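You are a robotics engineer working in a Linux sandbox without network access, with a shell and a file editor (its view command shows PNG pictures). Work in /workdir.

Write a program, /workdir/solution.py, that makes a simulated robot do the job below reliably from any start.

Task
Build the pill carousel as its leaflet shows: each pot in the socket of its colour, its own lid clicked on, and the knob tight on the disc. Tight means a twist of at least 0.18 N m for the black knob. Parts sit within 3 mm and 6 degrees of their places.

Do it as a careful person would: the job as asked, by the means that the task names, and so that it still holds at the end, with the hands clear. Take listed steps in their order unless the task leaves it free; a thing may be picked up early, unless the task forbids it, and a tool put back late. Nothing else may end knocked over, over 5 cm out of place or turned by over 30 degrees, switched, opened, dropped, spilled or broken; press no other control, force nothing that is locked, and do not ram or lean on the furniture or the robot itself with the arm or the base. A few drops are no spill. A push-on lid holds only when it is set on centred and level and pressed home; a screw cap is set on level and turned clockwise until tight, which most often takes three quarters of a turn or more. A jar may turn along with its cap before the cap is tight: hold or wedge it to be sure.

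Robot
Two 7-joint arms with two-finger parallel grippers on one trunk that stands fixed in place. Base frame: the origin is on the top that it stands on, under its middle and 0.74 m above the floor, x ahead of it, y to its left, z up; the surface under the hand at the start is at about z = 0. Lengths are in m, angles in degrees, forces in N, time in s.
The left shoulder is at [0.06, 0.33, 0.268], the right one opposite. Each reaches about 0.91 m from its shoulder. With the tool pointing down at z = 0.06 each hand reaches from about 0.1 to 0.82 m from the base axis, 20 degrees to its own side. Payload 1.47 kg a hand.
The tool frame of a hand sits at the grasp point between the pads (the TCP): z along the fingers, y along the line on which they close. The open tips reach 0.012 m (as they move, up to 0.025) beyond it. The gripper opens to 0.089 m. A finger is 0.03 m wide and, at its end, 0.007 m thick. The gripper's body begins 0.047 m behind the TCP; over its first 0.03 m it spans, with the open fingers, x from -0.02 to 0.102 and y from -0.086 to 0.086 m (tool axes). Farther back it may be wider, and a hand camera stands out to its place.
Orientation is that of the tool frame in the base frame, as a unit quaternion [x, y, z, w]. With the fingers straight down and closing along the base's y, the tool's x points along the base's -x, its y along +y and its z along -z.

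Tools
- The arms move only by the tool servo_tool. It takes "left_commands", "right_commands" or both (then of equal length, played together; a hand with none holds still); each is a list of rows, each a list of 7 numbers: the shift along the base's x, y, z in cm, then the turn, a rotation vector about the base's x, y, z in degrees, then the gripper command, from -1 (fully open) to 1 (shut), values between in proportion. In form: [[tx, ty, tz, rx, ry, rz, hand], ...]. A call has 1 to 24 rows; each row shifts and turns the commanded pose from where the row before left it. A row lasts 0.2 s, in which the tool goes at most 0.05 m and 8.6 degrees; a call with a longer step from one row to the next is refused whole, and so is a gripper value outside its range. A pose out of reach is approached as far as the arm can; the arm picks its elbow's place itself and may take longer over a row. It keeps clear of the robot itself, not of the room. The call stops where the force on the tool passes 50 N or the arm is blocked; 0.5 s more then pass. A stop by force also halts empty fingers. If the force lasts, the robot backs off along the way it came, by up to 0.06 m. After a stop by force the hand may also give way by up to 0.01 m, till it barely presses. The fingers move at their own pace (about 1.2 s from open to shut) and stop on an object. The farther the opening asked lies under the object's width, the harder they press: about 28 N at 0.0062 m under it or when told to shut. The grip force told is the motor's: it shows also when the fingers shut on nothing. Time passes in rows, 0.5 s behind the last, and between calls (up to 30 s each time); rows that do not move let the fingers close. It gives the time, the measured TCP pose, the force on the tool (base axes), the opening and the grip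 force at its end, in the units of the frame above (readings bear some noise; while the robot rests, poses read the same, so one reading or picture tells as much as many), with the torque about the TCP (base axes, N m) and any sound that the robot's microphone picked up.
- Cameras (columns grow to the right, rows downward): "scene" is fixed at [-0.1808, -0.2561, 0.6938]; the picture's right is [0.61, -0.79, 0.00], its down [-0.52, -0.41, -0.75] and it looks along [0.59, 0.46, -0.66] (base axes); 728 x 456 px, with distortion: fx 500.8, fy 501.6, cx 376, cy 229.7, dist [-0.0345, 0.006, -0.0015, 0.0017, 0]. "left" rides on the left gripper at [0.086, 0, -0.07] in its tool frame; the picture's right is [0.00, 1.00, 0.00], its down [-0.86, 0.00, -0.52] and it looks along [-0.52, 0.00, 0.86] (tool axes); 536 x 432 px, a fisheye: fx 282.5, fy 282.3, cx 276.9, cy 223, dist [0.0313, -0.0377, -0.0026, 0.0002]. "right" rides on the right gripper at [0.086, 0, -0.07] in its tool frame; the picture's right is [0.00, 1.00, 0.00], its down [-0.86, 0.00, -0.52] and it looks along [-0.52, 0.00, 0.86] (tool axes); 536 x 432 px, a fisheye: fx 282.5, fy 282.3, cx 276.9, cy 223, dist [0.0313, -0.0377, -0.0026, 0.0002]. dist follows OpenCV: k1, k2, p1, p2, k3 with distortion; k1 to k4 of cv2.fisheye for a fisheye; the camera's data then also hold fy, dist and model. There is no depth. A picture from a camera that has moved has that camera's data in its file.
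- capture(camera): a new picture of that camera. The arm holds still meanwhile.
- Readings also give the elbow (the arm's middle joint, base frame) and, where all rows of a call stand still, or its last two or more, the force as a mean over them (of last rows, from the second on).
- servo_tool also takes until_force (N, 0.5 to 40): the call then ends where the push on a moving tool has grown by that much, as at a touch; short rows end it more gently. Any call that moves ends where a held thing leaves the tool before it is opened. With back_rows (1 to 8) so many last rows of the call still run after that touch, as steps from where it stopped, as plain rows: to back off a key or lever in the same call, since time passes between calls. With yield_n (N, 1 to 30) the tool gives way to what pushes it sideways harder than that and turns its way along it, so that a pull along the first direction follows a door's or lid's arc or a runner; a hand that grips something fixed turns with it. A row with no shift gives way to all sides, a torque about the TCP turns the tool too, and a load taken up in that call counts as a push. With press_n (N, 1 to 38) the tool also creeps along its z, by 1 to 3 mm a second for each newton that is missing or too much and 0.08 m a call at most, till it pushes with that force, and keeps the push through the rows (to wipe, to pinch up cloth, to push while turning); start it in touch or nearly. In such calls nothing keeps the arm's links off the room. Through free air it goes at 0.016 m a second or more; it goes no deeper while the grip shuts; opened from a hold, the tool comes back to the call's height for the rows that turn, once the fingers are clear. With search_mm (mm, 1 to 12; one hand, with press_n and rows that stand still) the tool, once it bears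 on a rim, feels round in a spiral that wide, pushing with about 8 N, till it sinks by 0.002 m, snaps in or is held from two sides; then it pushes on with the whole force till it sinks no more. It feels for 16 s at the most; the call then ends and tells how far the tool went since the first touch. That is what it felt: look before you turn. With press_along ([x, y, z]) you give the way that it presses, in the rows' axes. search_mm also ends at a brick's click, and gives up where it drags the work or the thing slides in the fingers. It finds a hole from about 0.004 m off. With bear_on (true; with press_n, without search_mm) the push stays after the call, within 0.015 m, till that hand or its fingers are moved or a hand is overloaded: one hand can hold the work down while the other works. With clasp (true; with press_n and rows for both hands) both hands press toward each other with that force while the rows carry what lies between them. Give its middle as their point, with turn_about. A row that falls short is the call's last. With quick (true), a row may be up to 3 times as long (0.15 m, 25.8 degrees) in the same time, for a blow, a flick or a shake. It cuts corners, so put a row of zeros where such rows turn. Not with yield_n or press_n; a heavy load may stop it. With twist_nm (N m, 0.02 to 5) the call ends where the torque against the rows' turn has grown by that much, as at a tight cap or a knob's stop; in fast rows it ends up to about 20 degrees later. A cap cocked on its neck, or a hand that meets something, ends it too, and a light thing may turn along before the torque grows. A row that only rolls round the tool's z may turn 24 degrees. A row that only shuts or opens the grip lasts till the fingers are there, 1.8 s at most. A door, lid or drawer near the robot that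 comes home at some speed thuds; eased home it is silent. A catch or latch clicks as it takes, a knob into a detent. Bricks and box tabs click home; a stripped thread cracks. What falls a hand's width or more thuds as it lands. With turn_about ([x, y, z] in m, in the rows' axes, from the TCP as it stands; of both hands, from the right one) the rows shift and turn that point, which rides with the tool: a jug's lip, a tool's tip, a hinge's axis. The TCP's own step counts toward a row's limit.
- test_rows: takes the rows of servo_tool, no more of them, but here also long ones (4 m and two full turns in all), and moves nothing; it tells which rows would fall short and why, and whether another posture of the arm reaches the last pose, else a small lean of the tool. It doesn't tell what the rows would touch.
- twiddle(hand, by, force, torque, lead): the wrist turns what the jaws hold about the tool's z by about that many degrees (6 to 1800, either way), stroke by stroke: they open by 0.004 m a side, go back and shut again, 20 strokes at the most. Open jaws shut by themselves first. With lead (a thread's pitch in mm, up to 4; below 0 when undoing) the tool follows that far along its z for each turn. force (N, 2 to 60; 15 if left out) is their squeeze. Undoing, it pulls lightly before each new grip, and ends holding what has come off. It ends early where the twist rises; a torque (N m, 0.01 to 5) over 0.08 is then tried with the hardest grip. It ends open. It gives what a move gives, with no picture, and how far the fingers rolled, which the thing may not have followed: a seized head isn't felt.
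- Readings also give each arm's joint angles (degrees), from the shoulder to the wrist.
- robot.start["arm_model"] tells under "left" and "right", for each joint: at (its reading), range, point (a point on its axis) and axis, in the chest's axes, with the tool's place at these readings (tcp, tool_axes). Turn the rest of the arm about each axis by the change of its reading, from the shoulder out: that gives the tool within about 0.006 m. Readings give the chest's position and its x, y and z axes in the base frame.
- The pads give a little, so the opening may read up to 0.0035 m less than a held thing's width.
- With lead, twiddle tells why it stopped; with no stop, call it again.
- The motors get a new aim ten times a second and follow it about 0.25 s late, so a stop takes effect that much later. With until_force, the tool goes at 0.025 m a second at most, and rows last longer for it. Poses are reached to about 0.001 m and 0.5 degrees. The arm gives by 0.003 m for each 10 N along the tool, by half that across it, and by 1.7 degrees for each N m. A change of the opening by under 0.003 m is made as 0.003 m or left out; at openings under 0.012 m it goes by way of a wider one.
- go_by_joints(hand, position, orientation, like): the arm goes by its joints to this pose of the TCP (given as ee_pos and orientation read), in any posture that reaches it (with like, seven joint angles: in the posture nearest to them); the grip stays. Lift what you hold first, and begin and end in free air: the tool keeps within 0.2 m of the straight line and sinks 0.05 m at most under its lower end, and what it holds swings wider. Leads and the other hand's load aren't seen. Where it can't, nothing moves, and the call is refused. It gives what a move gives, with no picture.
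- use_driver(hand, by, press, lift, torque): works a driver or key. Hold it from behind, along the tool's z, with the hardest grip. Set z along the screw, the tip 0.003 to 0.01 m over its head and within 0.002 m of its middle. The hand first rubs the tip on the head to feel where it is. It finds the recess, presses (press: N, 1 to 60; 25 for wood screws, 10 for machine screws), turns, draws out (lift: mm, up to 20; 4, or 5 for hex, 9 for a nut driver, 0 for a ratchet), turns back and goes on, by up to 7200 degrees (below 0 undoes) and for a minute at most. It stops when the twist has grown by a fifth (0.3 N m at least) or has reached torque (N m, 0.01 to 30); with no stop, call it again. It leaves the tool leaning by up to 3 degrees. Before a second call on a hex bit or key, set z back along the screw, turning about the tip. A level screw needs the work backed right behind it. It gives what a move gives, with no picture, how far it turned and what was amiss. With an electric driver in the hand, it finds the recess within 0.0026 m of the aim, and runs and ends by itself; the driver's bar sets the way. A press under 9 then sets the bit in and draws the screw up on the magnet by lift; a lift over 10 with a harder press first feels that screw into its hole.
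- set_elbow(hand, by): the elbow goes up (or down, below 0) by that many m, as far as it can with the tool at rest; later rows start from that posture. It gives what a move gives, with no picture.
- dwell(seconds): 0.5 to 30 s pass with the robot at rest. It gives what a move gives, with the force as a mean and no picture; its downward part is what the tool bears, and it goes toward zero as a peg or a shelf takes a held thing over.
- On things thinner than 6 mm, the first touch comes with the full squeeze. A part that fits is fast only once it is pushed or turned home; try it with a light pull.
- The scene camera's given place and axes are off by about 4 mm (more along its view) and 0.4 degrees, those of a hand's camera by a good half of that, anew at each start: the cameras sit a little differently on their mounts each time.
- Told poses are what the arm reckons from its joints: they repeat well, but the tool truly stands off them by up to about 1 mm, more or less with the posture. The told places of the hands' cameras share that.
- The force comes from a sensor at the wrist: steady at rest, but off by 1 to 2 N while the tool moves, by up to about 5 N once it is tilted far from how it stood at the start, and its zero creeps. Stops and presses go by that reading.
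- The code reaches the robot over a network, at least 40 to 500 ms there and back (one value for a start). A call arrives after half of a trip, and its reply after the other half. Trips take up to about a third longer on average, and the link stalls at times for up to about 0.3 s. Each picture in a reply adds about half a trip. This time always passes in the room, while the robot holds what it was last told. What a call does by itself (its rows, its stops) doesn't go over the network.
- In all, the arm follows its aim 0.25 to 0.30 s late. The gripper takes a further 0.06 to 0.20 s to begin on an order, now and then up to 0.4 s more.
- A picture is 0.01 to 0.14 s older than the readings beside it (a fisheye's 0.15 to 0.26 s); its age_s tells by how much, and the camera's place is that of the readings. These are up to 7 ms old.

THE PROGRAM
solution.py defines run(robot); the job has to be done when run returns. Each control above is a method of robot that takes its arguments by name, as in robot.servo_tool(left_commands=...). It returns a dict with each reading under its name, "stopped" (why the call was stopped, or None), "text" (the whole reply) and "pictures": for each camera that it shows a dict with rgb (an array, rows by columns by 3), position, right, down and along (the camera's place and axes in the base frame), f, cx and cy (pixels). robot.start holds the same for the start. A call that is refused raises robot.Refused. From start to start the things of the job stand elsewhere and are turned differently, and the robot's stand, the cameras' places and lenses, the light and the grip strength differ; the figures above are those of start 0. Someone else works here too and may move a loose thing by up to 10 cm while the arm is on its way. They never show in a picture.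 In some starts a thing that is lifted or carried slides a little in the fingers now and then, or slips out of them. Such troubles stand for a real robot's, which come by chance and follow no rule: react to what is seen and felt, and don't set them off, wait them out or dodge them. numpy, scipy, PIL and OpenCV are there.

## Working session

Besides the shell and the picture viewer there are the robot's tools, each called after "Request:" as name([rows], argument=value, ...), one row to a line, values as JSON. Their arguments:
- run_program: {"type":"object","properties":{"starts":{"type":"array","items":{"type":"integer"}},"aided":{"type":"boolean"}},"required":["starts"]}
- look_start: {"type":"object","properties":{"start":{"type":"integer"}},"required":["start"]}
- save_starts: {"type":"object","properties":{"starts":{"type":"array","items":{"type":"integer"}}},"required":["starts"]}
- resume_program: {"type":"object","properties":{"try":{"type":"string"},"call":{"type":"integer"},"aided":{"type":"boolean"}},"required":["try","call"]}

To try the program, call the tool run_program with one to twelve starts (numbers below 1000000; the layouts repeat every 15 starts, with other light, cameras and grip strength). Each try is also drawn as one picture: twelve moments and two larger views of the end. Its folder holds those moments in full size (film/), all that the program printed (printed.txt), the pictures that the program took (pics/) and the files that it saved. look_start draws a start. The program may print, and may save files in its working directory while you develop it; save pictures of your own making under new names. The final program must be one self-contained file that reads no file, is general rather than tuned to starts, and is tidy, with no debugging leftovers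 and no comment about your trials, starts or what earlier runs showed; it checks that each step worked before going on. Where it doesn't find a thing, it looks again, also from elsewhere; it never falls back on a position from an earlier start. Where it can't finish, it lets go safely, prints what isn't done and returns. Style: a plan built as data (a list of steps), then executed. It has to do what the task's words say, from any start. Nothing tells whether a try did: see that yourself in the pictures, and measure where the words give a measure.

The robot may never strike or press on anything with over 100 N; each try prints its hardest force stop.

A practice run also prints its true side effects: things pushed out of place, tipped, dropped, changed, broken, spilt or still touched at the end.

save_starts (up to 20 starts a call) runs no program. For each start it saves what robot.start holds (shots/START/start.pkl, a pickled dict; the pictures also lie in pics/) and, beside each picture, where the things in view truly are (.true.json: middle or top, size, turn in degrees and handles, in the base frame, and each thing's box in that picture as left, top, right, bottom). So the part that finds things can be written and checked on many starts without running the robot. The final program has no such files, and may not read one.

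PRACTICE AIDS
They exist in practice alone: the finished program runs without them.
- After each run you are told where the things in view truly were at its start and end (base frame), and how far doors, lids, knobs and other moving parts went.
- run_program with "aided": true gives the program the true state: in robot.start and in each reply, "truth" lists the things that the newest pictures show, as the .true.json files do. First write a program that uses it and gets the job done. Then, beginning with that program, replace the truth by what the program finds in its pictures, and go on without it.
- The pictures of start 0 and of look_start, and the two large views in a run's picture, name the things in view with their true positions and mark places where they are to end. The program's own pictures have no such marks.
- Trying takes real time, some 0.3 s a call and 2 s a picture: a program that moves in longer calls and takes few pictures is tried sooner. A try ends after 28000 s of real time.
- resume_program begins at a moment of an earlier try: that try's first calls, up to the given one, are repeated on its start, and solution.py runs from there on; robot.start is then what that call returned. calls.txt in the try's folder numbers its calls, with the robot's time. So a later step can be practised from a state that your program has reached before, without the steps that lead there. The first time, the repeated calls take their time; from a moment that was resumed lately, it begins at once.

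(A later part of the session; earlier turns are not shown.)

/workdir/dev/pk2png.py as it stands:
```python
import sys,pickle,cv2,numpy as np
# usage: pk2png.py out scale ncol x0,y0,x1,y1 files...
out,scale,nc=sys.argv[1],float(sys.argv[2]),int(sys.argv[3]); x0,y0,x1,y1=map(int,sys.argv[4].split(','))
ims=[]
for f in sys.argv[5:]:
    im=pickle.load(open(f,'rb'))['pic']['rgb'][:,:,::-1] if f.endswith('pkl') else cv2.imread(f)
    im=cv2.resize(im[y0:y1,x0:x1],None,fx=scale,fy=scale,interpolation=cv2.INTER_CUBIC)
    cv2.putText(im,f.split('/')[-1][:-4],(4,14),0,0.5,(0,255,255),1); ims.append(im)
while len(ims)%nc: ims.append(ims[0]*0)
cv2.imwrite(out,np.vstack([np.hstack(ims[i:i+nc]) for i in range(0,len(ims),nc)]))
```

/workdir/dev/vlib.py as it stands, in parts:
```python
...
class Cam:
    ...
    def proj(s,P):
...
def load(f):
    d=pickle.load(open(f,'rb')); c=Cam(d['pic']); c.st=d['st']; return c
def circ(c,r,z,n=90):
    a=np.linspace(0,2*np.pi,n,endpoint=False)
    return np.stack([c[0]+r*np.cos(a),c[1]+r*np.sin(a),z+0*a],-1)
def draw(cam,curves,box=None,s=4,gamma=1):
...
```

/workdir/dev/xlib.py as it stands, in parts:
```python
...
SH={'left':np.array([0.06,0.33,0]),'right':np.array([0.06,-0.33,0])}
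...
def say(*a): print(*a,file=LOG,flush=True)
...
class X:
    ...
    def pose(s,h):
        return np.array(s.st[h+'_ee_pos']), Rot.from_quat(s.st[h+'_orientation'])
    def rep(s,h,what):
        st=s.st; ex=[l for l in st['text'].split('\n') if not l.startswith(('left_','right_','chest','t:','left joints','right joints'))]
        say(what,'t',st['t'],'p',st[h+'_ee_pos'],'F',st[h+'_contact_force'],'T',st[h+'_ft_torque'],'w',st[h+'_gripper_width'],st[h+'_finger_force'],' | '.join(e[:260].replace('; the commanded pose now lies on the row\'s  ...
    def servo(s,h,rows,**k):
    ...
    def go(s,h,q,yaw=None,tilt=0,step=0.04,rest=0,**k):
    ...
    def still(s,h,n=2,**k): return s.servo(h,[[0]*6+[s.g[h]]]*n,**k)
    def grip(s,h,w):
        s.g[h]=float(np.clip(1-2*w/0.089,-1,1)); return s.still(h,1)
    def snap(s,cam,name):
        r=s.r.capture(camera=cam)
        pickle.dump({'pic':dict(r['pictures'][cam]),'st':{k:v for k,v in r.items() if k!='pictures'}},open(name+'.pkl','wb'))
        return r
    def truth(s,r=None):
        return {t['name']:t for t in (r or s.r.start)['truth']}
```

View /workdir/v/a.png

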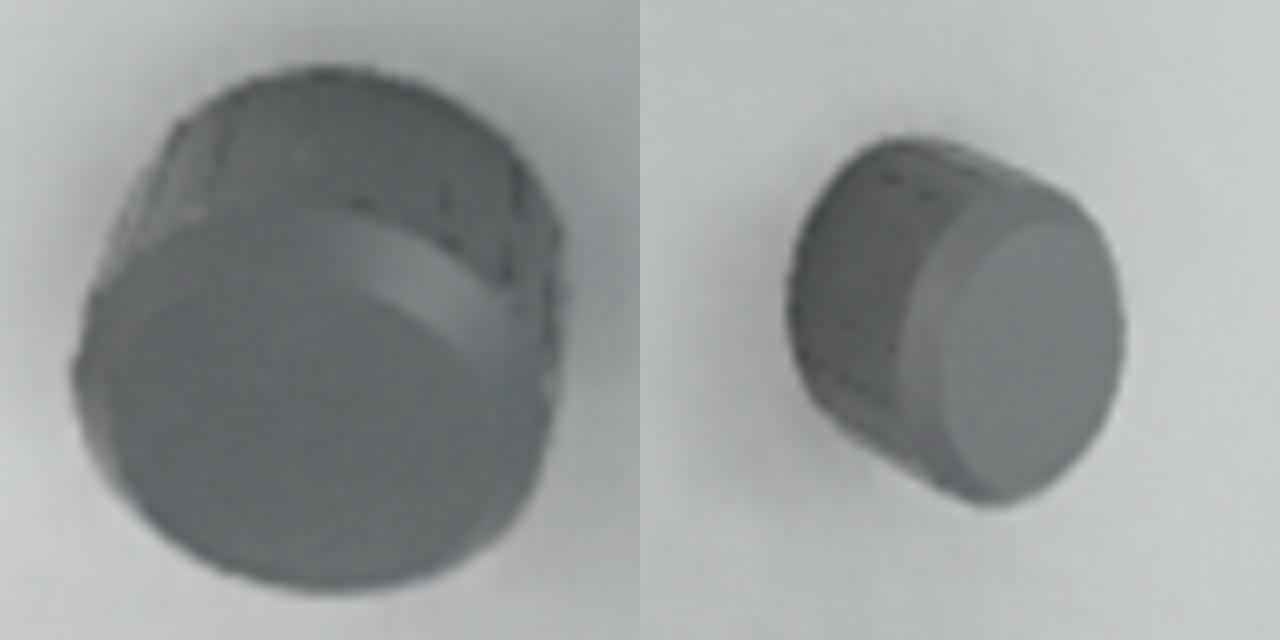

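```bash
cd /workdir; tail -1 runs/007_start13/calls.txt; cat dev/xlib.py - > solution.py <<'EOF'
def run(robot):
    x=X(robot); L='left'; x.g[L]=1.0
    x.still(L,1); x.cmd={h:x.pose(h) for h in SH}
    b=np.array([0.3282,0.2582]); p=np.array([0.2722,0.422])
    def tr(n):
        t=x.truth(x.snap(L,n)); say([(k,v['centre'],v['yaw'],v['tilt']) for k,v in t.items() if 'pot' not in k])
    x.grip(L,0.045); x.go(L,[*b,0.14],270); x.go(L,[*p,0.14],180); x.go(L,[*p,0.07],rest=2); tr('k0')
    x.go(L,[*p,0.028],step=0.01,rest=1); x.grip(L,0); x.go(L,[*p,0.135],rest=2); tr('k1')
    x.go(L,[*b,0.135],310); x.go(L,[*b,0.12],rest=2); tr('k2')
    x.go(L,[*b,0.09],step=0.0015,until_force=2); x.still(L,3); tr('k3'); say(x.st["left joints allow a turn about the tool's z of"])
    x.still(L,3,press_n=5)
    for i in range(9):
        x.servo(L,[[0,0,0,0,0,-8,1]]*4,press_n=5,twist_nm=0.25); tr('k%d'%(4+i))
        if x.st['stopped']: break
    for i in range(2):
        x.st=robot.twiddle(hand=L,by=720,force=25,torque=0.25,lead=1.25); x.rep(L,'tw'); tr('t%d'%i)
EOF
```

```text
105 183.9 s capture
```

Request:
resume_program(try="runs/007_start13", call=104, aided=true)

```text
start 13: the program ran to its end; ended at 339 s after 39 calls; force stops 0; side effects: none; picture: runs/009_start13/film.png
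truly, at the start (base frame, m): carousel base middle [0.328, 0.258, 0.041], turned -96.0 degrees; red pill pot middle [0.191, 0.377, 0.018], turned 132.0 degrees; orange pill pot middle [0.432, 0.102, 0.018], turned 91.0 degrees; yellow pill pot middle [0.42, 0.451, 0.018], turned -10.0 degrees; green pill pot middle [0.083, 0.467, 0.018], turned 146.0 degrees; teal pill pot middle [0.39, 0.587, 0.018], turned 109.0 degrees; blue pill pot middle [0.338, 0.428, 0.018], turned 87.0 degrees; purple pill pot middle [0.474, 0.533, 0.018], turned 149.0 degrees; grey locking disc middle [0.266, 0.613, 0.009], turned 128.0 degrees; red pot lid middle [0.458, 0.023, 0.006], turned -65.0 degrees; orange pot lid middle [0.132, 0.094, 0.006], turned 144.0 degrees; yellow pot lid middle [0.336, 0.019, 0.006], turned -107.0 degrees; green pot lid middle [0.235, 0.111, 0.006], turned -111.0 degrees; teal pot lid middle [0.167, -0.007, 0.006], turned -83.0 degrees; blue pot lid middle [0.282, -0.046, 0.006], turned 102.0 degrees; purple pot lid middle [0.343, 0.094, 0.006], turned -144.0 degrees
truly, at the end (base frame, m): carousel base middle [0.327, 0.259, 0.041], turned -96.0 degrees; red pill pot middle [0.191, 0.377, 0.018], turned 132.0 degrees; orange pill pot middle [0.432, 0.102, 0.018], turned 91.0 degrees; yellow pill pot middle [0.306, 0.196, 0.03], turned -30.0 degrees; green pill pot middle [0.083, 0.467, 0.018], turned 146.0 degrees; teal pill pot middle [0.39, 0.587, 0.018], turned 109.0 degrees; blue pill pot middle [0.338, 0.428, 0.018], turned 87.0 degrees; purple pill pot middle [0.474, 0.533, 0.018], turned 149.0 degrees; grey locking disc middle [0.327, 0.259, 0.061], turned 98.0 degrees; red pot lid middle [0.458, 0.023, 0.006], turned -65.0 degrees; orange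 pot lid middle [0.132, 0.094, 0.006], turned 144.0 degrees; yellow pot lid middle [0.307, 0.196, 0.046], turned -76.0 degrees; green pot lid middle [0.235, 0.111, 0.006], turned -111.0 degrees; teal pot lid middle [0.167, -0.007, 0.006], turned -83.0 degrees; blue pot lid middle [0.282, -0.046, 0.006], turned 102.0 degrees; purple pot lid middle [0.343, 0.094, 0.006], turned -144.0 degrees
```

```bash
cd /workdir; cut -c1-600 $(ls -d runs/* | tail -1)/log.txt | tail -n +7 | sed 's/the force on the tool changed by as much as was asked/TOUCH/'
```

```text
servo left 6  t 194.9 p [0.271, 0.4213, 0.0284] F [0.2, 0.1, 0.3] T [-0.01, 0.05, 0.0] w 0.0447 0.1 
servo left 1  t 196.5 p [0.2719, 0.4218, 0.0281] F [-0.1, 0.1, 0.0] T [-0.02, 0.01, 0.0] w 0.0317 28.0 
servo left 5  t 198.5 p [0.2715, 0.4217, 0.135] F [0.2, -0.1, -0.2] T [0.01, 0.04, 0.0] w 0.0317 28.1 
[('carousel base', [0.328, 0.258, 0.041], -96.0, 0), ('grey locking disc', [0.328, 0.258, 0.061], 98.0, 0)]
servo left 17  t 203.2 p [0.3278, 0.2583, 0.1351] F [-0.3, 0.4, 0.1] T [-0.06, -0.02, 0.0] w 0.0317 28.1 
servo left 3  t 204.7 p [0.327, 0.2583, 0.1202] F [0.0, -0.1, 0.1] T [0.02, 0.02, 0.0] w 0.0317 27.8 
[('carousel base', [0.328, 0.258, 0.041], -96.0, 0), ('grey locking disc', [0.328, 0.258, 0.061], 98.0, 0)]
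servo left 20 {'until_force': 2} t 208.2 p [0.3281, 0.2582, 0.1053] F [1.9, -1.0, -2.3] T [0.03, -0.03, 0.0] w 0.0317 28.0 stopped in row 12 (left hand): TOUCH
servo left 3  t 209.7 p [0.3282, 0.2583, 0.1064] F [-0.1, -0.4, 0.0] T [0.07, 0.0, 0.0] w 0.0317 27.6 
[('carousel base', [0.327, 0.259, 0.041], -96.0, 0), ('grey locking disc', [0.327, 0.259, 0.061], 98.0, 0)]
[360.0, -70.0]
servo left 3 {'press_n': 5} t 211.6 p [0.3284, 0.2581, 0.1052] F [-1.6, 0.3, 6.8] T [0.04, 0.05, 0.0] w 0.0317 27.9 
servo left 4 {'press_n': 5, 'twist_nm': 0.25} t 213.3 p [0.3277, 0.2581, 0.1052] F [-1.2, -3.0, 4.8] T [0.03, 0.08, 0.04] w 0.0317 28.0 
[('carousel base', [0.327, 0.259, 0.041], -96.0, 0), ('grey locking disc', [0.327, 0.259, 0.061], 98.0, 0)]
servo left 4 {'press_n': 5, 'twist_nm': 0.25} t 215.3 p [0.3273, 0.2582, 0.1051] F [-2.1, 0.0, 5.7] T [0.02, 0.06, 0.03] w 0.0317 28.1 
[('carousel base', [0.327, 0.259, 0.041], -96.0, 0), ('grey locking disc', [0.327, 0.259, 0.061], 98.0, 0)]
servo left 4 {'press_n': 5, 'twist_nm': 0.25} t 217.4 p [0.327, 0.2585, 0.1051] F [-2.5, 0.1, 5.9] T [0.07, 0.06, 0.04] w 0.0317 28.1 
[('carousel base', [0.327, 0.259, 0.041], -96.0, 0), ('grey locking disc', [0.327, 0.259, 0.061], 98.0, 0)]
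servo left 4 {'press_n': 5, 'twist_nm': 0.25} t 219.5 p [0.3269, 0.2589, 0.105] F [-1.9, 2.7, 4.3] T [0.17, 0.05, 0.02] w 0.0317 28.3 
[('carousel base', [0.327, 0.259, 0.041], -96.0, 0), ('grey locking disc', [0.327, 0.259, 0.061], 98.0, 0)]
servo left 4 {'press_n': 5, 'twist_nm': 0.25} t 221.5 p [0.3269, 0.2595, 0.1046] F [-3.2, 3.3, 6.8] T [0.3, 0.05, 0.03] w 0.0317 27.8 
[('carousel base', [0.327, 0.259, 0.041], -96.0, 0), ('grey locking disc', [0.327, 0.259, 0.061], 98.0, 0)]
servo left 4 {'press_n': 5, 'twist_nm': 0.25} t 223.6 p [0.3272, 0.2599, 0.1045] F [-2.0, 3.5, 5.0] T [-0.06, 0.05, 0.03] w 0.0317 28.0 
[('carousel base', [0.327, 0.259, 0.041], -96.0, 0), ('grey locking disc', [0.327, 0.259, 0.061], 98.0, 0)]
servo left 4 {'press_n': 5, 'twist_nm': 0.25} t 225.7 p [0.3275, 0.26, 0.1042] F [0.3, 4.5, 2.8] T [0.11, -0.15, 0.04] w 0.0317 28.2 
[('carousel base', [0.327, 0.259, 0.041], -96.0, 0), ('grey locking disc', [0.327, 0.259, 0.061], 98.0, 0)]
servo left 4 {'press_n': 5, 'twist_nm': 0.25} t 227.8 p [0.328, 0.2599, 0.1041] F [-0.8, 4.0, 5.9] T [0.14, 0.05, 0.01] w 0.0312 27.9 
[('carousel base', [0.327, 0.259, 0.041], -96.0, 0), ('grey locking disc', [0.327, 0.259, 0.061], 98.0, 0)]
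servo left 4 {'press_n': 5, 'twist_nm': 0.25} t 230.1 p [0.3285, 0.2596, 0.1041] F [-0.1, 4.3, 4.2] T [-0.11, -0.04, 0.03] w 0.0312 28.3 
[('carousel base', [0.327, 0.259, 0.041], -96.0, 0), ('grey locking disc', [0.327, 0.259, 0.061], 98.0, 0)]
tw t 283.4 p [0.3279, 0.2588, 0.1013] F [0.1, -0.4, 0.2] T [0.06, 0.03, 0.0] w 0.0476 0.2 fingers rolled: 720.0 | strokes: 5
[('carousel base', [0.327, 0.259, 0.041], -96.0, 0), ('grey locking disc', [0.327, 0.259, 0.061], 98.0, 0)]
tw t 338.4 p [0.327, 0.2587, 0.098] F [0.0, -0.5, 0.2] T [0.07, 0.04, 0.0] w 0.0473 0.0 fingers rolled: 720.0 | strokes: 5
[('carousel base', [0.327, 0.259, 0.041], -96.0, 0), ('grey locking disc', [0.327, 0.259, 0.061], 98.0, 0)]
```

```bash
cd /workdir; tail -2 runs/009_start13/calls.txt; B=runs/009_start13; python3 dev/pk2png.py v/a.png 2 3 180,190,380,370 $B/k1.pkl $B/k2.pkl $B/k3.pkl $B/k12.pkl $B/t0.pkl $B/t1.pkl;  cat dev/xlib.py - > solution.py <<'EOF'
def run(robot):
    x=X(robot); L='left'
    def tr(n):
        t=x.truth(x.snap(L,n)); say([(k,v['centre'],v['yaw'],v['tilt']) for k,v in t.items() if 'pot' not in k])
    say(x.st['left_joint angles'])
    for i in range(2):
        x.st=robot.twiddle(hand=L,by=1080,force=25,torque=0.25,lead=1.25); x.rep(L,'tw'); tr('t%d'%i)
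        if x.st['fingers rolled']<1000: break
    say({k:v for k,v in x.st.items() if k not in('text','truth') and not k.startswith(('right','chest'))})
    x.cmd[L]=x.pose(L); x.g[L]=-0.07
    p=x.pose(L)[0]; x.go(L,p,310); x.grip(L,0)
    for i in range(8):
        x.servo(L,[[0,0,0,0,0,-1,1]]*3)
    tr('u0')
    x.still(L,3,press_n=10)
    for i in range(10):
        x.servo(L,[[0,0,0,0,0,-1,1]]*3,press_n=10)
    tr('u1')
EOF
```

```text
142 338.4 s twiddle
143 338.8 s capture
```

View /workdir/v/a.png

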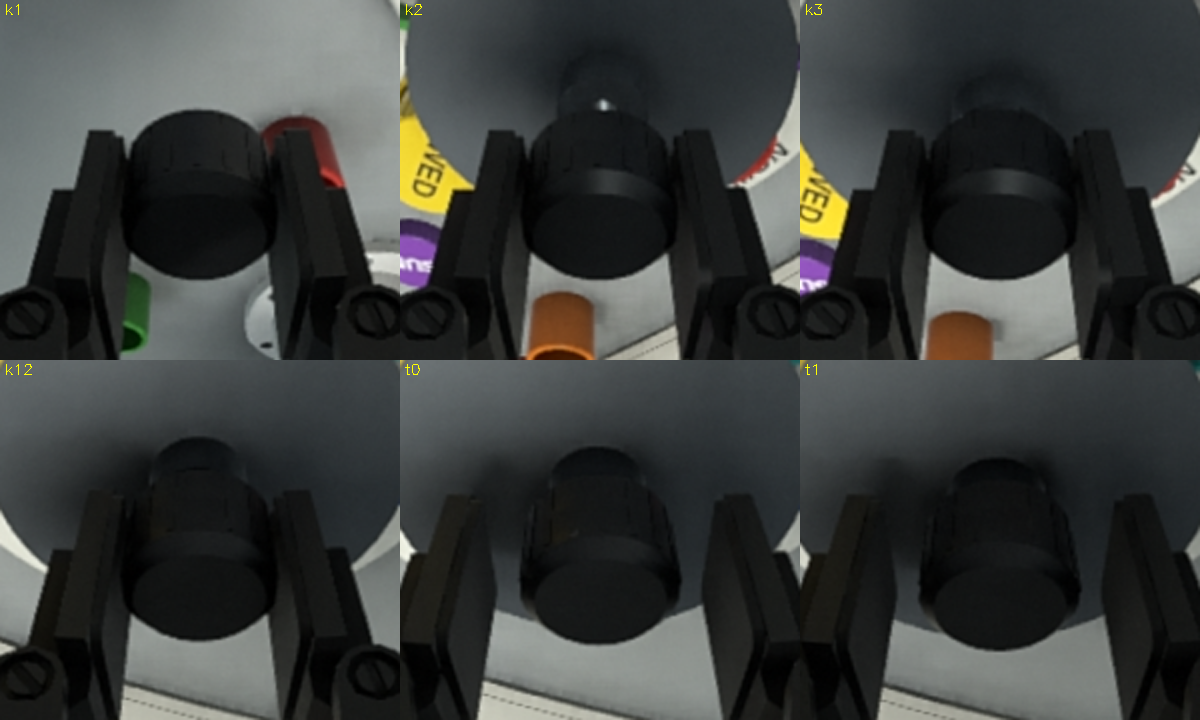

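Request:
resume_program(try="runs/009_start13", call=142, aided=true)

```text
start 13: the program ran to its end; ended at 423 s after 25 calls; force stops 0; side effects: pc knob is still touched; picture: runs/010_start13/film.png
truly, at the start (base frame, m): carousel base middle [0.328, 0.258, 0.041], turned -96.0 degrees; red pill pot middle [0.191, 0.377, 0.018], turned 132.0 degrees; orange pill pot middle [0.432, 0.102, 0.018], turned 91.0 degrees; yellow pill pot middle [0.42, 0.451, 0.018], turned -10.0 degrees; green pill pot middle [0.083, 0.467, 0.018], turned 146.0 degrees; teal pill pot middle [0.39, 0.587, 0.018], turned 109.0 degrees; blue pill pot middle [0.338, 0.428, 0.018], turned 87.0 degrees; purple pill pot middle [0.474, 0.533, 0.018], turned 149.0 degrees; grey locking disc middle [0.266, 0.613, 0.009], turned 128.0 degrees; red pot lid middle [0.458, 0.023, 0.006], turned -65.0 degrees; orange pot lid middle [0.132, 0.094, 0.006], turned 144.0 degrees; yellow pot lid middle [0.336, 0.019, 0.006], turned -107.0 degrees; green pot lid middle [0.235, 0.111, 0.006], turned -111.0 degrees; teal pot lid middle [0.167, -0.007, 0.006], turned -83.0 degrees; blue pot lid middle [0.282, -0.046, 0.006], turned 102.0 degrees; purple pot lid middle [0.343, 0.094, 0.006], turned -144.0 degrees
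truly, at the end (base frame, m): carousel base middle [0.327, 0.259, 0.041], turned -96.0 degrees; red pill pot middle [0.191, 0.377, 0.018], turned 132.0 degrees; orange pill pot middle [0.432, 0.102, 0.018], turned 91.0 degrees; yellow pill pot middle [0.306, 0.196, 0.03], turned -31.0 degrees; green pill pot middle [0.083, 0.467, 0.018], turned 146.0 degrees; teal pill pot middle [0.39, 0.587, 0.018], turned 109.0 degrees; blue pill pot middle [0.338, 0.428, 0.018], turned 87.0 degrees; purple pill pot middle [0.474, 0.533, 0.018], turned 149.0 degrees; grey locking disc middle [0.327, 0.259, 0.061], turned 98.0 degrees; red pot lid middle [0.458, 0.023, 0.006], turned -65.0 degrees; orange pot lid middle [0.132, 0.094, 0.006], turned 144.0 degrees; yellow pot lid middle [0.306, 0.196, 0.046], turned -76.0 degrees; green pot lid middle [0.235, 0.111, 0.006], turned -111.0 degrees; teal pot lid middle [0.167, -0.007, 0.006], turned -83.0 degrees; blue pot lid middle [0.282, -0.046, 0.006], turned 102.0 degrees; purple pot lid middle [0.343, 0.094, 0.006], turned -144.0 degrees
```

```bash
cd /workdir; cut -c1-900 $(ls -d runs/* | tail -1)/log.txt | sed 's/the force on the tool changed by as much as was asked/TOUCH/'
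```

```text
[44.8, -29.4, -33.2, 164.1, -23.2, 44.2, -126.0]
tw t 387.4 p [0.3273, 0.2587, 0.0971] F [0.3, -0.3, 0.2] T [0.05, 0.07, 0.0] w 0.0473 0.1 fingers rolled: 446.0 | strokes: 5 | stopped: the twist at the wrist rose to the torque asked for
[('carousel base', [0.327, 0.259, 0.041], -96.0, 0), ('grey locking disc', [0.327, 0.259, 0.061], 98.0, 0)]
{'stopped': 'the twist at the wrist rose to the torque asked for', 't': 387.4, 'left_ee_pos': [0.3273, 0.2587, 0.0971], 'left_orientation': [0.997, -0.078, -0.008, -0.004], 'left_contact_force': [0.3, -0.3, 0.2], 'left_mean force': [0.28, -0.23, 0.35], 'left_ft_torque': [0.05, 0.07, 0.0], 'left_gripper_width': 0.0473, 'left_finger_force': 0.1, 'left_joint angles': [19.1, -25.1, -4.5, 164.6, -3.4, 41.5, 8.6], 'left_elbow': [-0.0108, 0.3589, 0.5559], 'fingers rolled': 446.0, 'strokes': 5, 'pictures': {}}
servo left 18  t 392.4 p [0.3272, 0.259, 0.0971] F [-0.1, -0.2, -0.2] T [0.01, 0.02, 0.0] w 0.0473 0.1 
servo left 1  t 394.1 p [0.3272, 0.2591, 0.097] F [0.3, 0.1, 0.6] T [0.09, -0.03, -0.05] w 0.032 27.7 
servo left 3  t 395.5 p [0.3272, 0.2591, 0.097] F [0.2, -0.8, 0.1] T [0.0, -0.02, 0.47] w 0.032 27.4 
servo left 3  t 396.9 p [0.3274, 0.259, 0.097] F [0.9, -1.0, 0.4] T [-0.02, 0.16, 0.47] w 0.032 27.6 
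servo left 3  t 398.4 p [0.3272, 0.2592, 0.097] F [0.1, -0.3, 0.7] T [0.02, 0.03, 0.43] w 0.032 28.0 
servo left 3  t 399.8 p [0.3274, 0.259, 0.097] F [-0.3, -0.1, 0.5] T [0.03, 0.03, 0.38] w 0.032 27.8 
servo left 3  t 401.2 p [0.3274, 0.2591, 0.097] F [0.3, 0.3, 0.3] T [-0.04, -0.01, 0.34] w 0.0317 28.1 
servo left 3  t 402.9 p [0.3274, 0.2591, 0.097] F [-0.1, 0.0, 1.0] T [-0.04, 0.07, 0.27] w 0.0317 27.8 
servo left 3  t 404.3 p [0.3272, 0.2595, 0.097] F [-0.1, 0.5, 0.8] T [-0.11, 0.09, 0.18] w 0.0317 27.8 
servo left 3  t 405.7 p [0.3272, 0.2593, 0.097] F [-0.8, 2.3, 1.4] T [-0.04, 0.12, 0.37] w 0.0312 27.5 
[('carousel base', [0.327, 0.259, 0.041], -96.0, 0), ('grey locking disc', [0.327, 0.259, 0.061], 98.0, 0)]
servo left 3 {'press_n': 10} t 407.6 p [0.3273, 0.2593, 0.097] F [-6.2, 1.3, 11.6] T [0.06, 0.13, 0.26] w 0.0312 28.2 
servo left 3 {'press_n': 10} t 409.0 p [0.3277, 0.2588, 0.097] F [-5.6, -0.3, 11.4] T [0.0, 0.32, 0.55] w 0.0312 28.3 
servo left 3 {'press_n': 10} t 410.5 p [0.3277, 0.2585, 0.0969] F [-4.8, -1.6, 9.6] T [-0.09, 0.0, 0.61] w 0.0312 27.7 
servo left 3 {'press_n': 10} t 411.9 p [0.3278, 0.2577, 0.0968] F [-5.0, -3.4, 9.8] T [0.02, 0.17, 0.53] w 0.0317 27.6 
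servo left 3 {'press_n': 10} t 413.4 p [0.3277, 0.2577, 0.0965] F [-4.4, -2.2, 9.9] T [-0.01, 0.17, 0.45] w 0.0317 27.9 
servo left 3 {'press_n': 10} t 414.9 p [0.3276, 0.2577, 0.0961] F [-4.6, -1.2, 10.0] T [-0.07, 0.11, 0.41] w 0.032 27.7 
servo left 3 {'press_n': 10} t 416.3 p [0.3276, 0.2575, 0.0957] F [-4.3, -2.0, 10.2] T [0.02, 0.12, 0.38] w 0.032 28.1 
servo left 3 {'press_n': 10} t 417.8 p [0.3273, 0.2576, 0.0955] F [-3.9, -2.2, 8.9] T [0.02, 0.1, 0.34] w 0.032 27.1 
servo left 3 {'press_n': 10} t 419.2 p [0.3272, 0.2578, 0.0952] F [-3.8, -1.5, 9.7] T [0.0, 0.17, 0.27] w 0.0317 27.9 
servo left 3 {'press_n': 10} t 420.6 p [0.3273, 0.2576, 0.0952] F [-4.2, -1.6, 9.5] T [0.01, 0.11, 0.34] w 0.0317 28.3 
servo left 3 {'press_n': 10} t 422.1 p [0.3273, 0.2577, 0.095] F [-5.3, -1.6, 10.8] T [0.06, 0.21, 0.34] w 0.0312 27.9 
[('carousel base', [0.327, 0.259, 0.041], -96.0, 0), ('grey locking disc', [0.327, 0.259, 0.061], 98.0, 0)]
```

```bash
cd /workdir/dev; cat > t3.py <<'EOF'
from vlib import *
COL='red orange yellow green teal blue purple'.split()
st={c:[] for c in COL}
for i in range(15):
    s=pickle.load(open(f'../shots/{i}/start.pkl','rb'))
    for cam in ('scene','left','right'):
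        c=Cam(s['pictures'][cam]); im=cv2.GaussianBlur(c.rgb.astype(np.float32),(0,0),0.8)
        g=np.stack(np.meshgrid(np.arange(0,.5,.01),np.arange(-.15,.65,.01),[0]),-1).reshape(-1,3); uv=c.proj(g).round().astype(int)
        ok=(uv>=0).all(1)&(uv[:,0]<im.shape[1])&(uv[:,1]<im.shape[0]); px=im[uv[ok,1],uv[ok,0]]; px=px[px.mean(1)>50]
        if len(px)<200: continue
        w=np.median(px/px.mean(1,keepdims=True),0); hsv=cv2.cvtColor(im/w.astype(np.float32)/255,cv2.COLOR_RGB2HSV)
        for t in json.load(open(f'../shots/{i}/pics/000_{cam}.true.json'))['things']:
            col=t['name'].split()[0]
            if col not in COL or 'box' not in t: continue
            l,tp,r,b=t['box']
            if l<0 or tp<0 or r>=im.shape[1] or b>=im.shape[0] or min(r-l,b-tp)<19: continue
            q=hsv[tp+(b-tp)//4:b-(b-tp)//4,l+(r-l)//4:r-(r-l)//4].reshape(-1,3)
            q=q[q[:,1]>=np.median(q[:,1])]
            st[col].append([np.median((q[:,0]+40)%360-40),np.median(q[:,1]),np.median(q[:,2])])
for c in COL:
    a=np.array(st[c]); print(c,len(a),'hue',np.percentile(a[:,0],[0,2,50,98,100]).round(),'sat',np.percentile(a[:,1],[0,2,50]).round(2),'val',np.percentile(a[:,2],[0,2,50]).round(2))
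ims=[]
def line(a,b,n=30): return np.linspace(a,b,n)
for i,box in ((3,(150,230,400,456)),(2,(450,100,700,326)),(13,(450,60,700,286)),(6,(300,230,550,456))):
    c=Cam(pickle.load(open(f'../shots/{i}/start.pkl','rb'))['pictures']['scene'])
    cur=[circ([0,0],0.043,0,30),circ([0,0],0.043,0.04,30),circ([0,0],0.02,0.1,20),circ([0,0],0.02,0.25,20),circ([.06,.33],0.063,0.0,30),circ([.06,.33],0.045,0.1,30)]
    P=np.array([[-.08,-.03,.09],[.06,-.03,.09],[.06,.03,.09],[-.08,.03,.09]])
    cur+=[line(P[k],P[(k+1)%4]) for k in range(4)]
    ims.append(draw(c,cur,box,2,0.6))
cv2.imwrite('../v/a.png',np.vstack([np.hstack(ims[:2]),np.hstack(ims[2:])]))
c=Cam(pickle.load(open(f'../shots/3/start.pkl','rb'))['pictures']['scene'])
bp=lambda c,uv,z:least_squares(lambda p:c.proj([*p,z])-uv,[.3,.2]).x
a,b=bp(c,[464,191],0),bp(c,[574,323],0); print('leaflet foot',a,b,np.linalg.norm(a-b)); n=np.array([(a-b)[1],-(a-b)[0]]); n/=np.linalg.norm(n)
print('top',least_squares(lambda p:np.r_[c.proj([*(a+n*p[0]),p[1]])-[540,74],c.proj([*(b+n*p[0]),p[1]])-[688,186]],[.1,.2]).x)
c=Cam(pickle.load(open(f'../shots/10/start.pkl','rb'))['pictures']['scene'])
for nm,f,t in (('cone',[347,402],[346,383]),('box',[401,406],[398,385])):
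    a=bp(c,f,0); print(nm,a,least_squares(lambda p:c.proj([*a,p[0]])-t,[.05]).x)
EOF
python3 t3.py
```

```text
red 42 hue [0. 1. 3. 4. 5.] sat [0.3  0.36 0.7 ] val [0.15 0.16 0.49]
orange 43 hue [17. 19. 24. 26. 27.] sat [0.55 0.59 0.78] val [0.19 0.2  0.51]
yellow 43 hue [41. 43. 47. 51. 52.] sat [0.44 0.44 0.77] val [0.24 0.27 0.67]
green 43 hue [109. 110. 114. 119. 119.] sat [0.3  0.31 0.55] val [0.13 0.14 0.29]
teal 46 hue [174. 176. 179. 181. 182.] sat [0.21 0.26 0.69] val [0.1  0.11 0.44]
blue 30 hue [221. 221. 223. 229. 230.] sat [0.27 0.29 0.68] val [0.15 0.16 0.36]
purple 42 hue [107. 238. 273. 277. 278.] sat [0.21 0.22 0.55] val [0.   0.03 0.29]
leaflet foot [0.60189598 0.34229954] [ 0.52238576 -0.07732714] 0.4270930002301827
top [0.15043456 0.26516818]
cone [ 0.2290853  -0.08447461] [0.06175817]
box [ 0.28727827 -0.15411645] [0.06752094]
```

View /workdir/v/a.png

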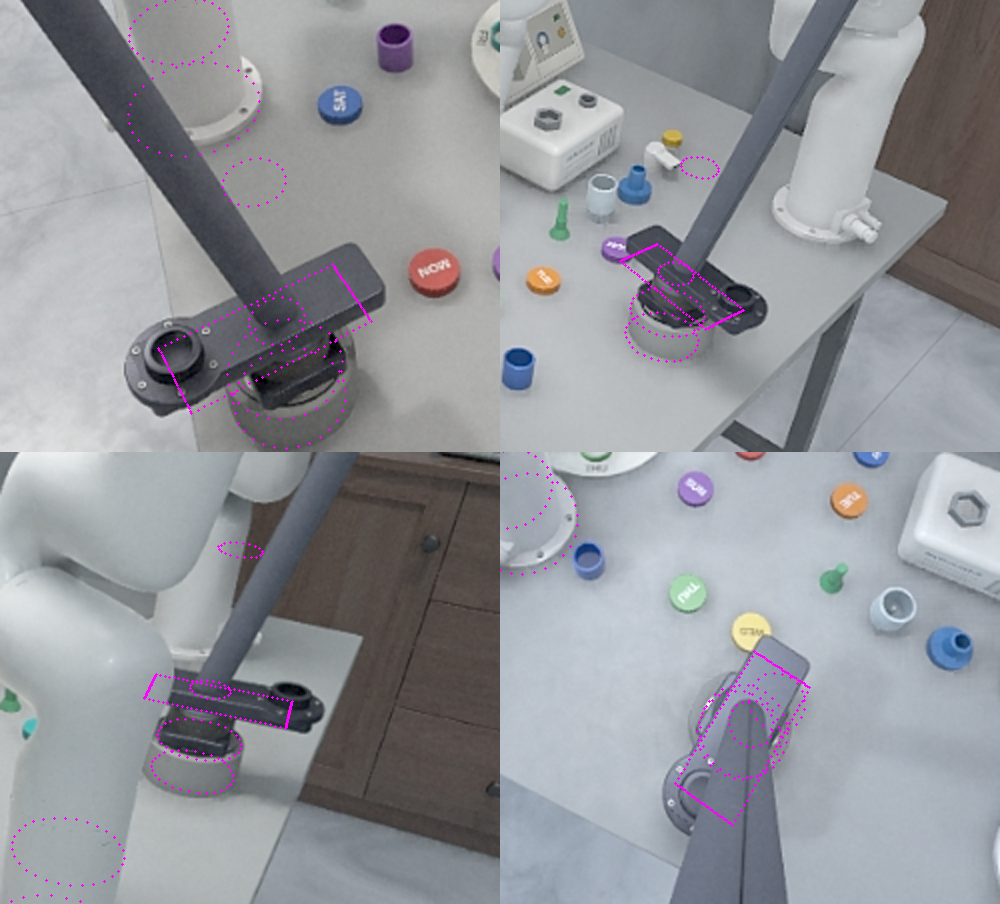

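```bash
mkdir -p /workdir/src; cd /workdir/src; cat > 10_head.py <<'EOF'
"""Builds the pill carousel: pots into their sockets, lids clicked on, disc, knob.

The hand cameras find the parts and measure them, on the table and in the fingers,
by fitting their outlines.  The plan is a list of steps; each step checks its result
by touch, sound or sight and is tried again when that check fails.

Lengths are in m and angles in degrees.  A pose of a hand is the array
[x, y, z, heading, pitch]: heading is the compass direction of the hand's camera side,
and pitch raises that side by a turn about the line on which the fingers close.
"""
from dataclasses import dataclass, field

import cv2
import numpy as np
from scipy.optimize import least_squares
from scipy.spatial.transform import Rotation

# ---------------------------------------------------------------- the kit and the robot

HUES = {"red": 3, "orange": 24, "yellow": 47, "green": 114,
        "teal": 179, "blue": 223, "purple": 273}
COLOURS = list(HUES)  # clockwise round the carousel


@dataclass(frozen=True)
class Shape:
    """A round part: its outline as circles (radius, height), and where it is gripped."""
    outline: tuple
    height: float
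    grip_width: float = 0.0
    tip_height: float = 0.0

    @property
    def radius(self):
        return max(r for r, _ in self.outline)


SHAPES = {
    "pot": Shape(((0.0168, 0.0), (0.0175, 0.0007), (0.0175, 0.0353), (0.0168, 0.036)),
                 0.036, 0.035, 0.0165),
    "lid": Shape(((0.021, 0.0), (0.021, 0.0105), (0.0202, 0.0115)), 0.0115, 0.042, 0.002),
    "disc": Shape(((0.056, 0.0), (0.056, 0.004)), 0.0172, 0.024, 0.006),
    "knob": Shape(((0.0158, 0.0), (0.0158, 0.0185), (0.0135, 0.021)), 0.021, 0.0317, 0.003),
    "ring": Shape(((0.0214, 0.0), (0.0214, 0.012)), 0.012),
    "post": Shape(((0.009, 0.0), (0.009, 0.04), (0.004, 0.07)), 0.07, 0.018, 0.026),
}
PLATE_RADIUS, PLATE_TOP = 0.106, 0.012
SOCKET_CIRCLE = 0.066
RING_TOP, POT_TOP, LID_TOP, STUD_TOP = 0.024, 0.048, 0.052, 0.082
# Height of a part's foot where it first meets its place, and where it rests when set on.
ENTRY = {"pot": RING_TOP, "lid": POT_TOP, "disc": STUD_TOP, "knob": STUD_TOP}
REST = {"pot": PLATE_TOP, "lid": 0.0403, "disc": 0.0523, "knob": 0.0772}
KNOB_HOME = 0.0695
THREAD_PITCH_MM = 1.25

SHOULDERS = {"left": np.array([0.06, 0.33]), "right": np.array([0.06, -0.33])}
OPEN = 0.089
NEAR, FAR = 0.2, 0.7  # easy reach from the shoulder with the fingers straight down
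UP = np.array([0.0, 0.0, 1.0])


class Trouble(Exception):
    """A step did not go as meant."""


class Slipped(Trouble):
    """The part is no longer in the fingers."""


def wrap(angle):
    return (angle + 180.0) % 360.0 - 180.0


def compass(angle):
    angle = np.radians(angle)
    return np.stack([np.cos(angle), np.sin(angle)], axis=-1)


def bearing(vector):
    return float(np.degrees(np.arctan2(vector[1], vector[0])))


def length(vector):
    return np.linalg.norm(vector, axis=-1)


def unit(vector):
    return vector / np.maximum(length(vector), 1e-12)[..., None]


def attitude(pose):
    """The tool's axes at a pose."""
    return Rotation.from_euler("ZXY", [pose[3], 180.0, pose[4]], degrees=True)


def shifted(pose, shift):
    return np.r_[pose[:3] + shift, pose[3:]]

EOF
cat > 40_arm.py <<'EOF'

# ---------------------------------------------------------------- moving an arm

class Arm:
    """One arm: keeps the pose it was last told, moves it, and notes what it hears."""

    def __init__(self, robot, name, readings):
        self.robot, self.name, self.readings = robot, name, readings
        self.shoulder = SHOULDERS[name]
        self.opening = OPEN
        self.sounds = []
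        self.aim = self.measured()

    def read(self, what):
        return self.readings[f"{self.name}_{what}"]

    def measured(self):
        return np.array(self.read("ee_pos")), Rotation.from_quat(self.read("orientation"))

    @property
    def pose(self):
        """The told pose, with the heading counted as the wrist is wound."""
        place, turn = self.aim
        x_axis, y_axis, z_axis = turn.as_matrix().T
        wrist = self.read("joint angles")[6] * (1 if self.name == "left" else -1)
        wound = bearing(place[:2] - self.shoulder) + wrist
        heading = wound + wrap(bearing(y_axis) + 90.0 - wound)
        return np.r_[place, heading, np.degrees(np.arctan2(x_axis[2], -z_axis[2]))]

    def polar(self, swing, radius, z, wrist, pitch=0.0):
        return np.r_[self.shoulder + radius * compass(swing), z, swing + wrist, pitch]

    def wrist_at(self, pose):
        return pose[3] - bearing(pose[:2] - self.shoulder)

    def radius_at(self, place):
        return float(length(place[:2] - self.shoulder))

    def rows(self, poses):
        place, turn = self.aim
        grip = float(np.clip(1.0 - 2.0 * self.opening / OPEN, -1.0, 1.0))
        rows = []
        for pose in poses:
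            after = attitude(pose)
            rows.append([*((pose[:3] - place) * 100.0).tolist(),
                         *(after * turn.inv()).as_rotvec(degrees=True).tolist(), grip])
            place, turn = pose[:3], after
        return rows

    def paced(self, path, step, turn=7.8):
        """Poses along a path from the present pose, one for each row."""
        path = np.vstack([self.pose, *path])
        change = np.diff(path, axis=0)
        cost = np.maximum(length(change[:, :3]) / step, length(change[:, 3:]) / turn)
        cost = np.r_[0.0, np.cumsum(np.where(cost < 1e-9, 1.5, cost))]  # a repeat is a pause
        marks = np.linspace(0.0, cost[-1], int(np.ceil(cost[-1])) + 1)[1:]
        if cost[-1] > 0.5:
            marks = np.r_[marks[:-1], cost[-1] - 0.25 * marks[0], cost[-1]]
        return np.column_stack([np.interp(marks, cost, column) for column in path.T])

    def reaches(self, path):
        poses = self.paced(path, 0.02, 10.0)
        if len(poses) > 24:
            keep = np.linspace(0, len(poses) - 6, 20).round().astype(int)[1:]
            poses = np.vstack([poses[keep], poses[-5:]])
        try:
            reply = self.robot.test_rows(**{f"{self.name}_commands": self.rows(poses)})
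        except self.robot.Refused:
            return False
        return "fall short" not in reply["text"]

    def call(self, tool, **arguments):
        reply = getattr(self.robot, tool)(**arguments)
        self.readings.update(reply)
        self.sounds += [line for line in reply["text"].splitlines() if line.startswith("heard")]
        return reply

    def servo(self, poses, **options):
        """Runs through poses; tells whether the call ended early at a touch or a twist."""
        for first in range(0, len(poses), 24):
            part = poses[first:first + 24]
            reply = self.call("servo_tool", **{f"{self.name}_commands": self.rows(part)},
                              **options)
            self.aim = part[-1][:3].copy(), attitude(part[-1])
            why = reply["stopped"] or ""
            if "out of reach" in reply["text"]:
                self.aim = self.measured()
                raise Trouble(f"the {self.name} arm fell short of a pose")
            if why and not (options and "asked" in why) and "search_mm" not in options:
                self.aim = self.measured()
                raise Trouble(why)
            if why:
                return True
        return False

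    def follow(self, path, step=0.04):
        """Moves through free air and comes to rest at the path's end."""
        goal = path[-1]
        for _ in range(3):
            self.servo([*self.paced(path, step), goal])
            place, turn = self.measured()
            if (length(place - goal[:3]) < 0.0025
                    and (turn * attitude(goal).inv()).magnitude() < np.radians(1.2)):
                return
            self.aim, path, step = (place, turn), [goal], 0.01
        raise Trouble(f"the {self.name} arm did not arrive")

    def feel(self, goal, force=4.0, step=0.005):
        """Moves straight towards a pose and stops at a touch; tells whether there was one."""
        start = self.aim[0]
        touched = self.servo(self.paced([goal], step), until_force=force)
        if touched:
            way = unit(goal[:3] - start)
            self.aim = start + way * ((self.measured()[0] - start) @ way), self.aim[1]
        return touched

    def trim(self):
        """Counts further moves from where the tool is, so that its lag is made up."""
        self.aim = self.measured()

    def press(self, force, path=None, rows=3, **options):
        """Pushes down with a force, standing still or along a path."""
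        poses = [self.pose] * rows if path is None else self.paced(path, 0.005)
        stopped = self.servo(poses, press_n=force, **options)
        give = 0.0003 * max(self.read("contact_force")[2], 0.0)
        self.aim[0][2] = self.height - give
        return stopped

    @property
    def height(self):
        return self.read("ee_pos")[2]

    def grip(self, opening):
        self.opening = opening
        place, turn = self.aim
        grip = float(np.clip(1.0 - 2.0 * opening / OPEN, -1.0, 1.0))
        reply = self.call("servo_tool", **{f"{self.name}_commands": [[0.0] * 6 + [grip]]})
        self.aim = self.measured() if reply["stopped"] else (place, turn)
        return self.read("gripper_width")

    def raise_elbow(self):
        """Brings an elbow that has swung out back on top."""
        if abs(self.read("joint angles")[2]) > 25.0:
            try:
                self.call("set_elbow", hand=self.name, by=0.3)
                self.trim()
            except self.robot.Refused:
                pass

EOF
cd ..; cat src/10_head.py src/40_arm.py - > solution.py <<'EOF'
def arc(arm,goal):
    a=arm.pose; out=[]
    s0,s1=bearing(a[:2]-arm.shoulder),bearing(goal[:2]-arm.shoulder)
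    for t in np.linspace(0,1,20)[1:]:
        p=a+(goal-a)*t; p[:2]=arm.shoulder+(arm.radius_at(a)*(1-t)+arm.radius_at(goal)*t)*compass(s0+(s1-s0)*t); out.append(p)
    return out
def run(robot):
    rd=dict(robot.start); L=Arm(robot,'left',rd); R=Arm(robot,'right',rd)
    p=R.pose; sw=bearing(p[:2]-R.shoulder)
    R.follow(arc(R,R.polar(sw,0.36,0.33,np.clip(R.wrist_at(p),-140,140))))
    R.follow(arc(R,R.polar(-15,0.29,0.33,np.clip(R.wrist_at(p),-140,140))))
    for i,(sw,r) in enumerate([(88,.3),(58,.32),(28,.32),(-2,.32),(-32,.34),(-62,.36)]):
        L.follow(arc(L,L.polar(sw,r,0.27,90,15)))
        j=L.read('joint angles'); L.raise_elbow()
        if j!=L.read('joint angles'): print(j,L.read('joint angles'))
        robot.capture(camera='left')
    robot.capture(camera='scene')
    b=np.array([t for t in robot.start['truth'] if 'base' in t['name']][0]['centre'][:2]); sw=bearing(b-L.shoulder)
    for w,z,off in ((90,0.15,0.0),(0,0.135,0.035),(-90,0.15,0.0)):
        xy=b-off*compass(sw+w); xy=L.shoulder+unit(xy-L.shoulder)*max(L.radius_at(xy),0.2)
        L.follow(arc(L,np.r_[xy,z,sw+w,0])); robot.capture(camera='left')
    print(L.read('joint angles'))
EOF
```

```text
(no output)
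```

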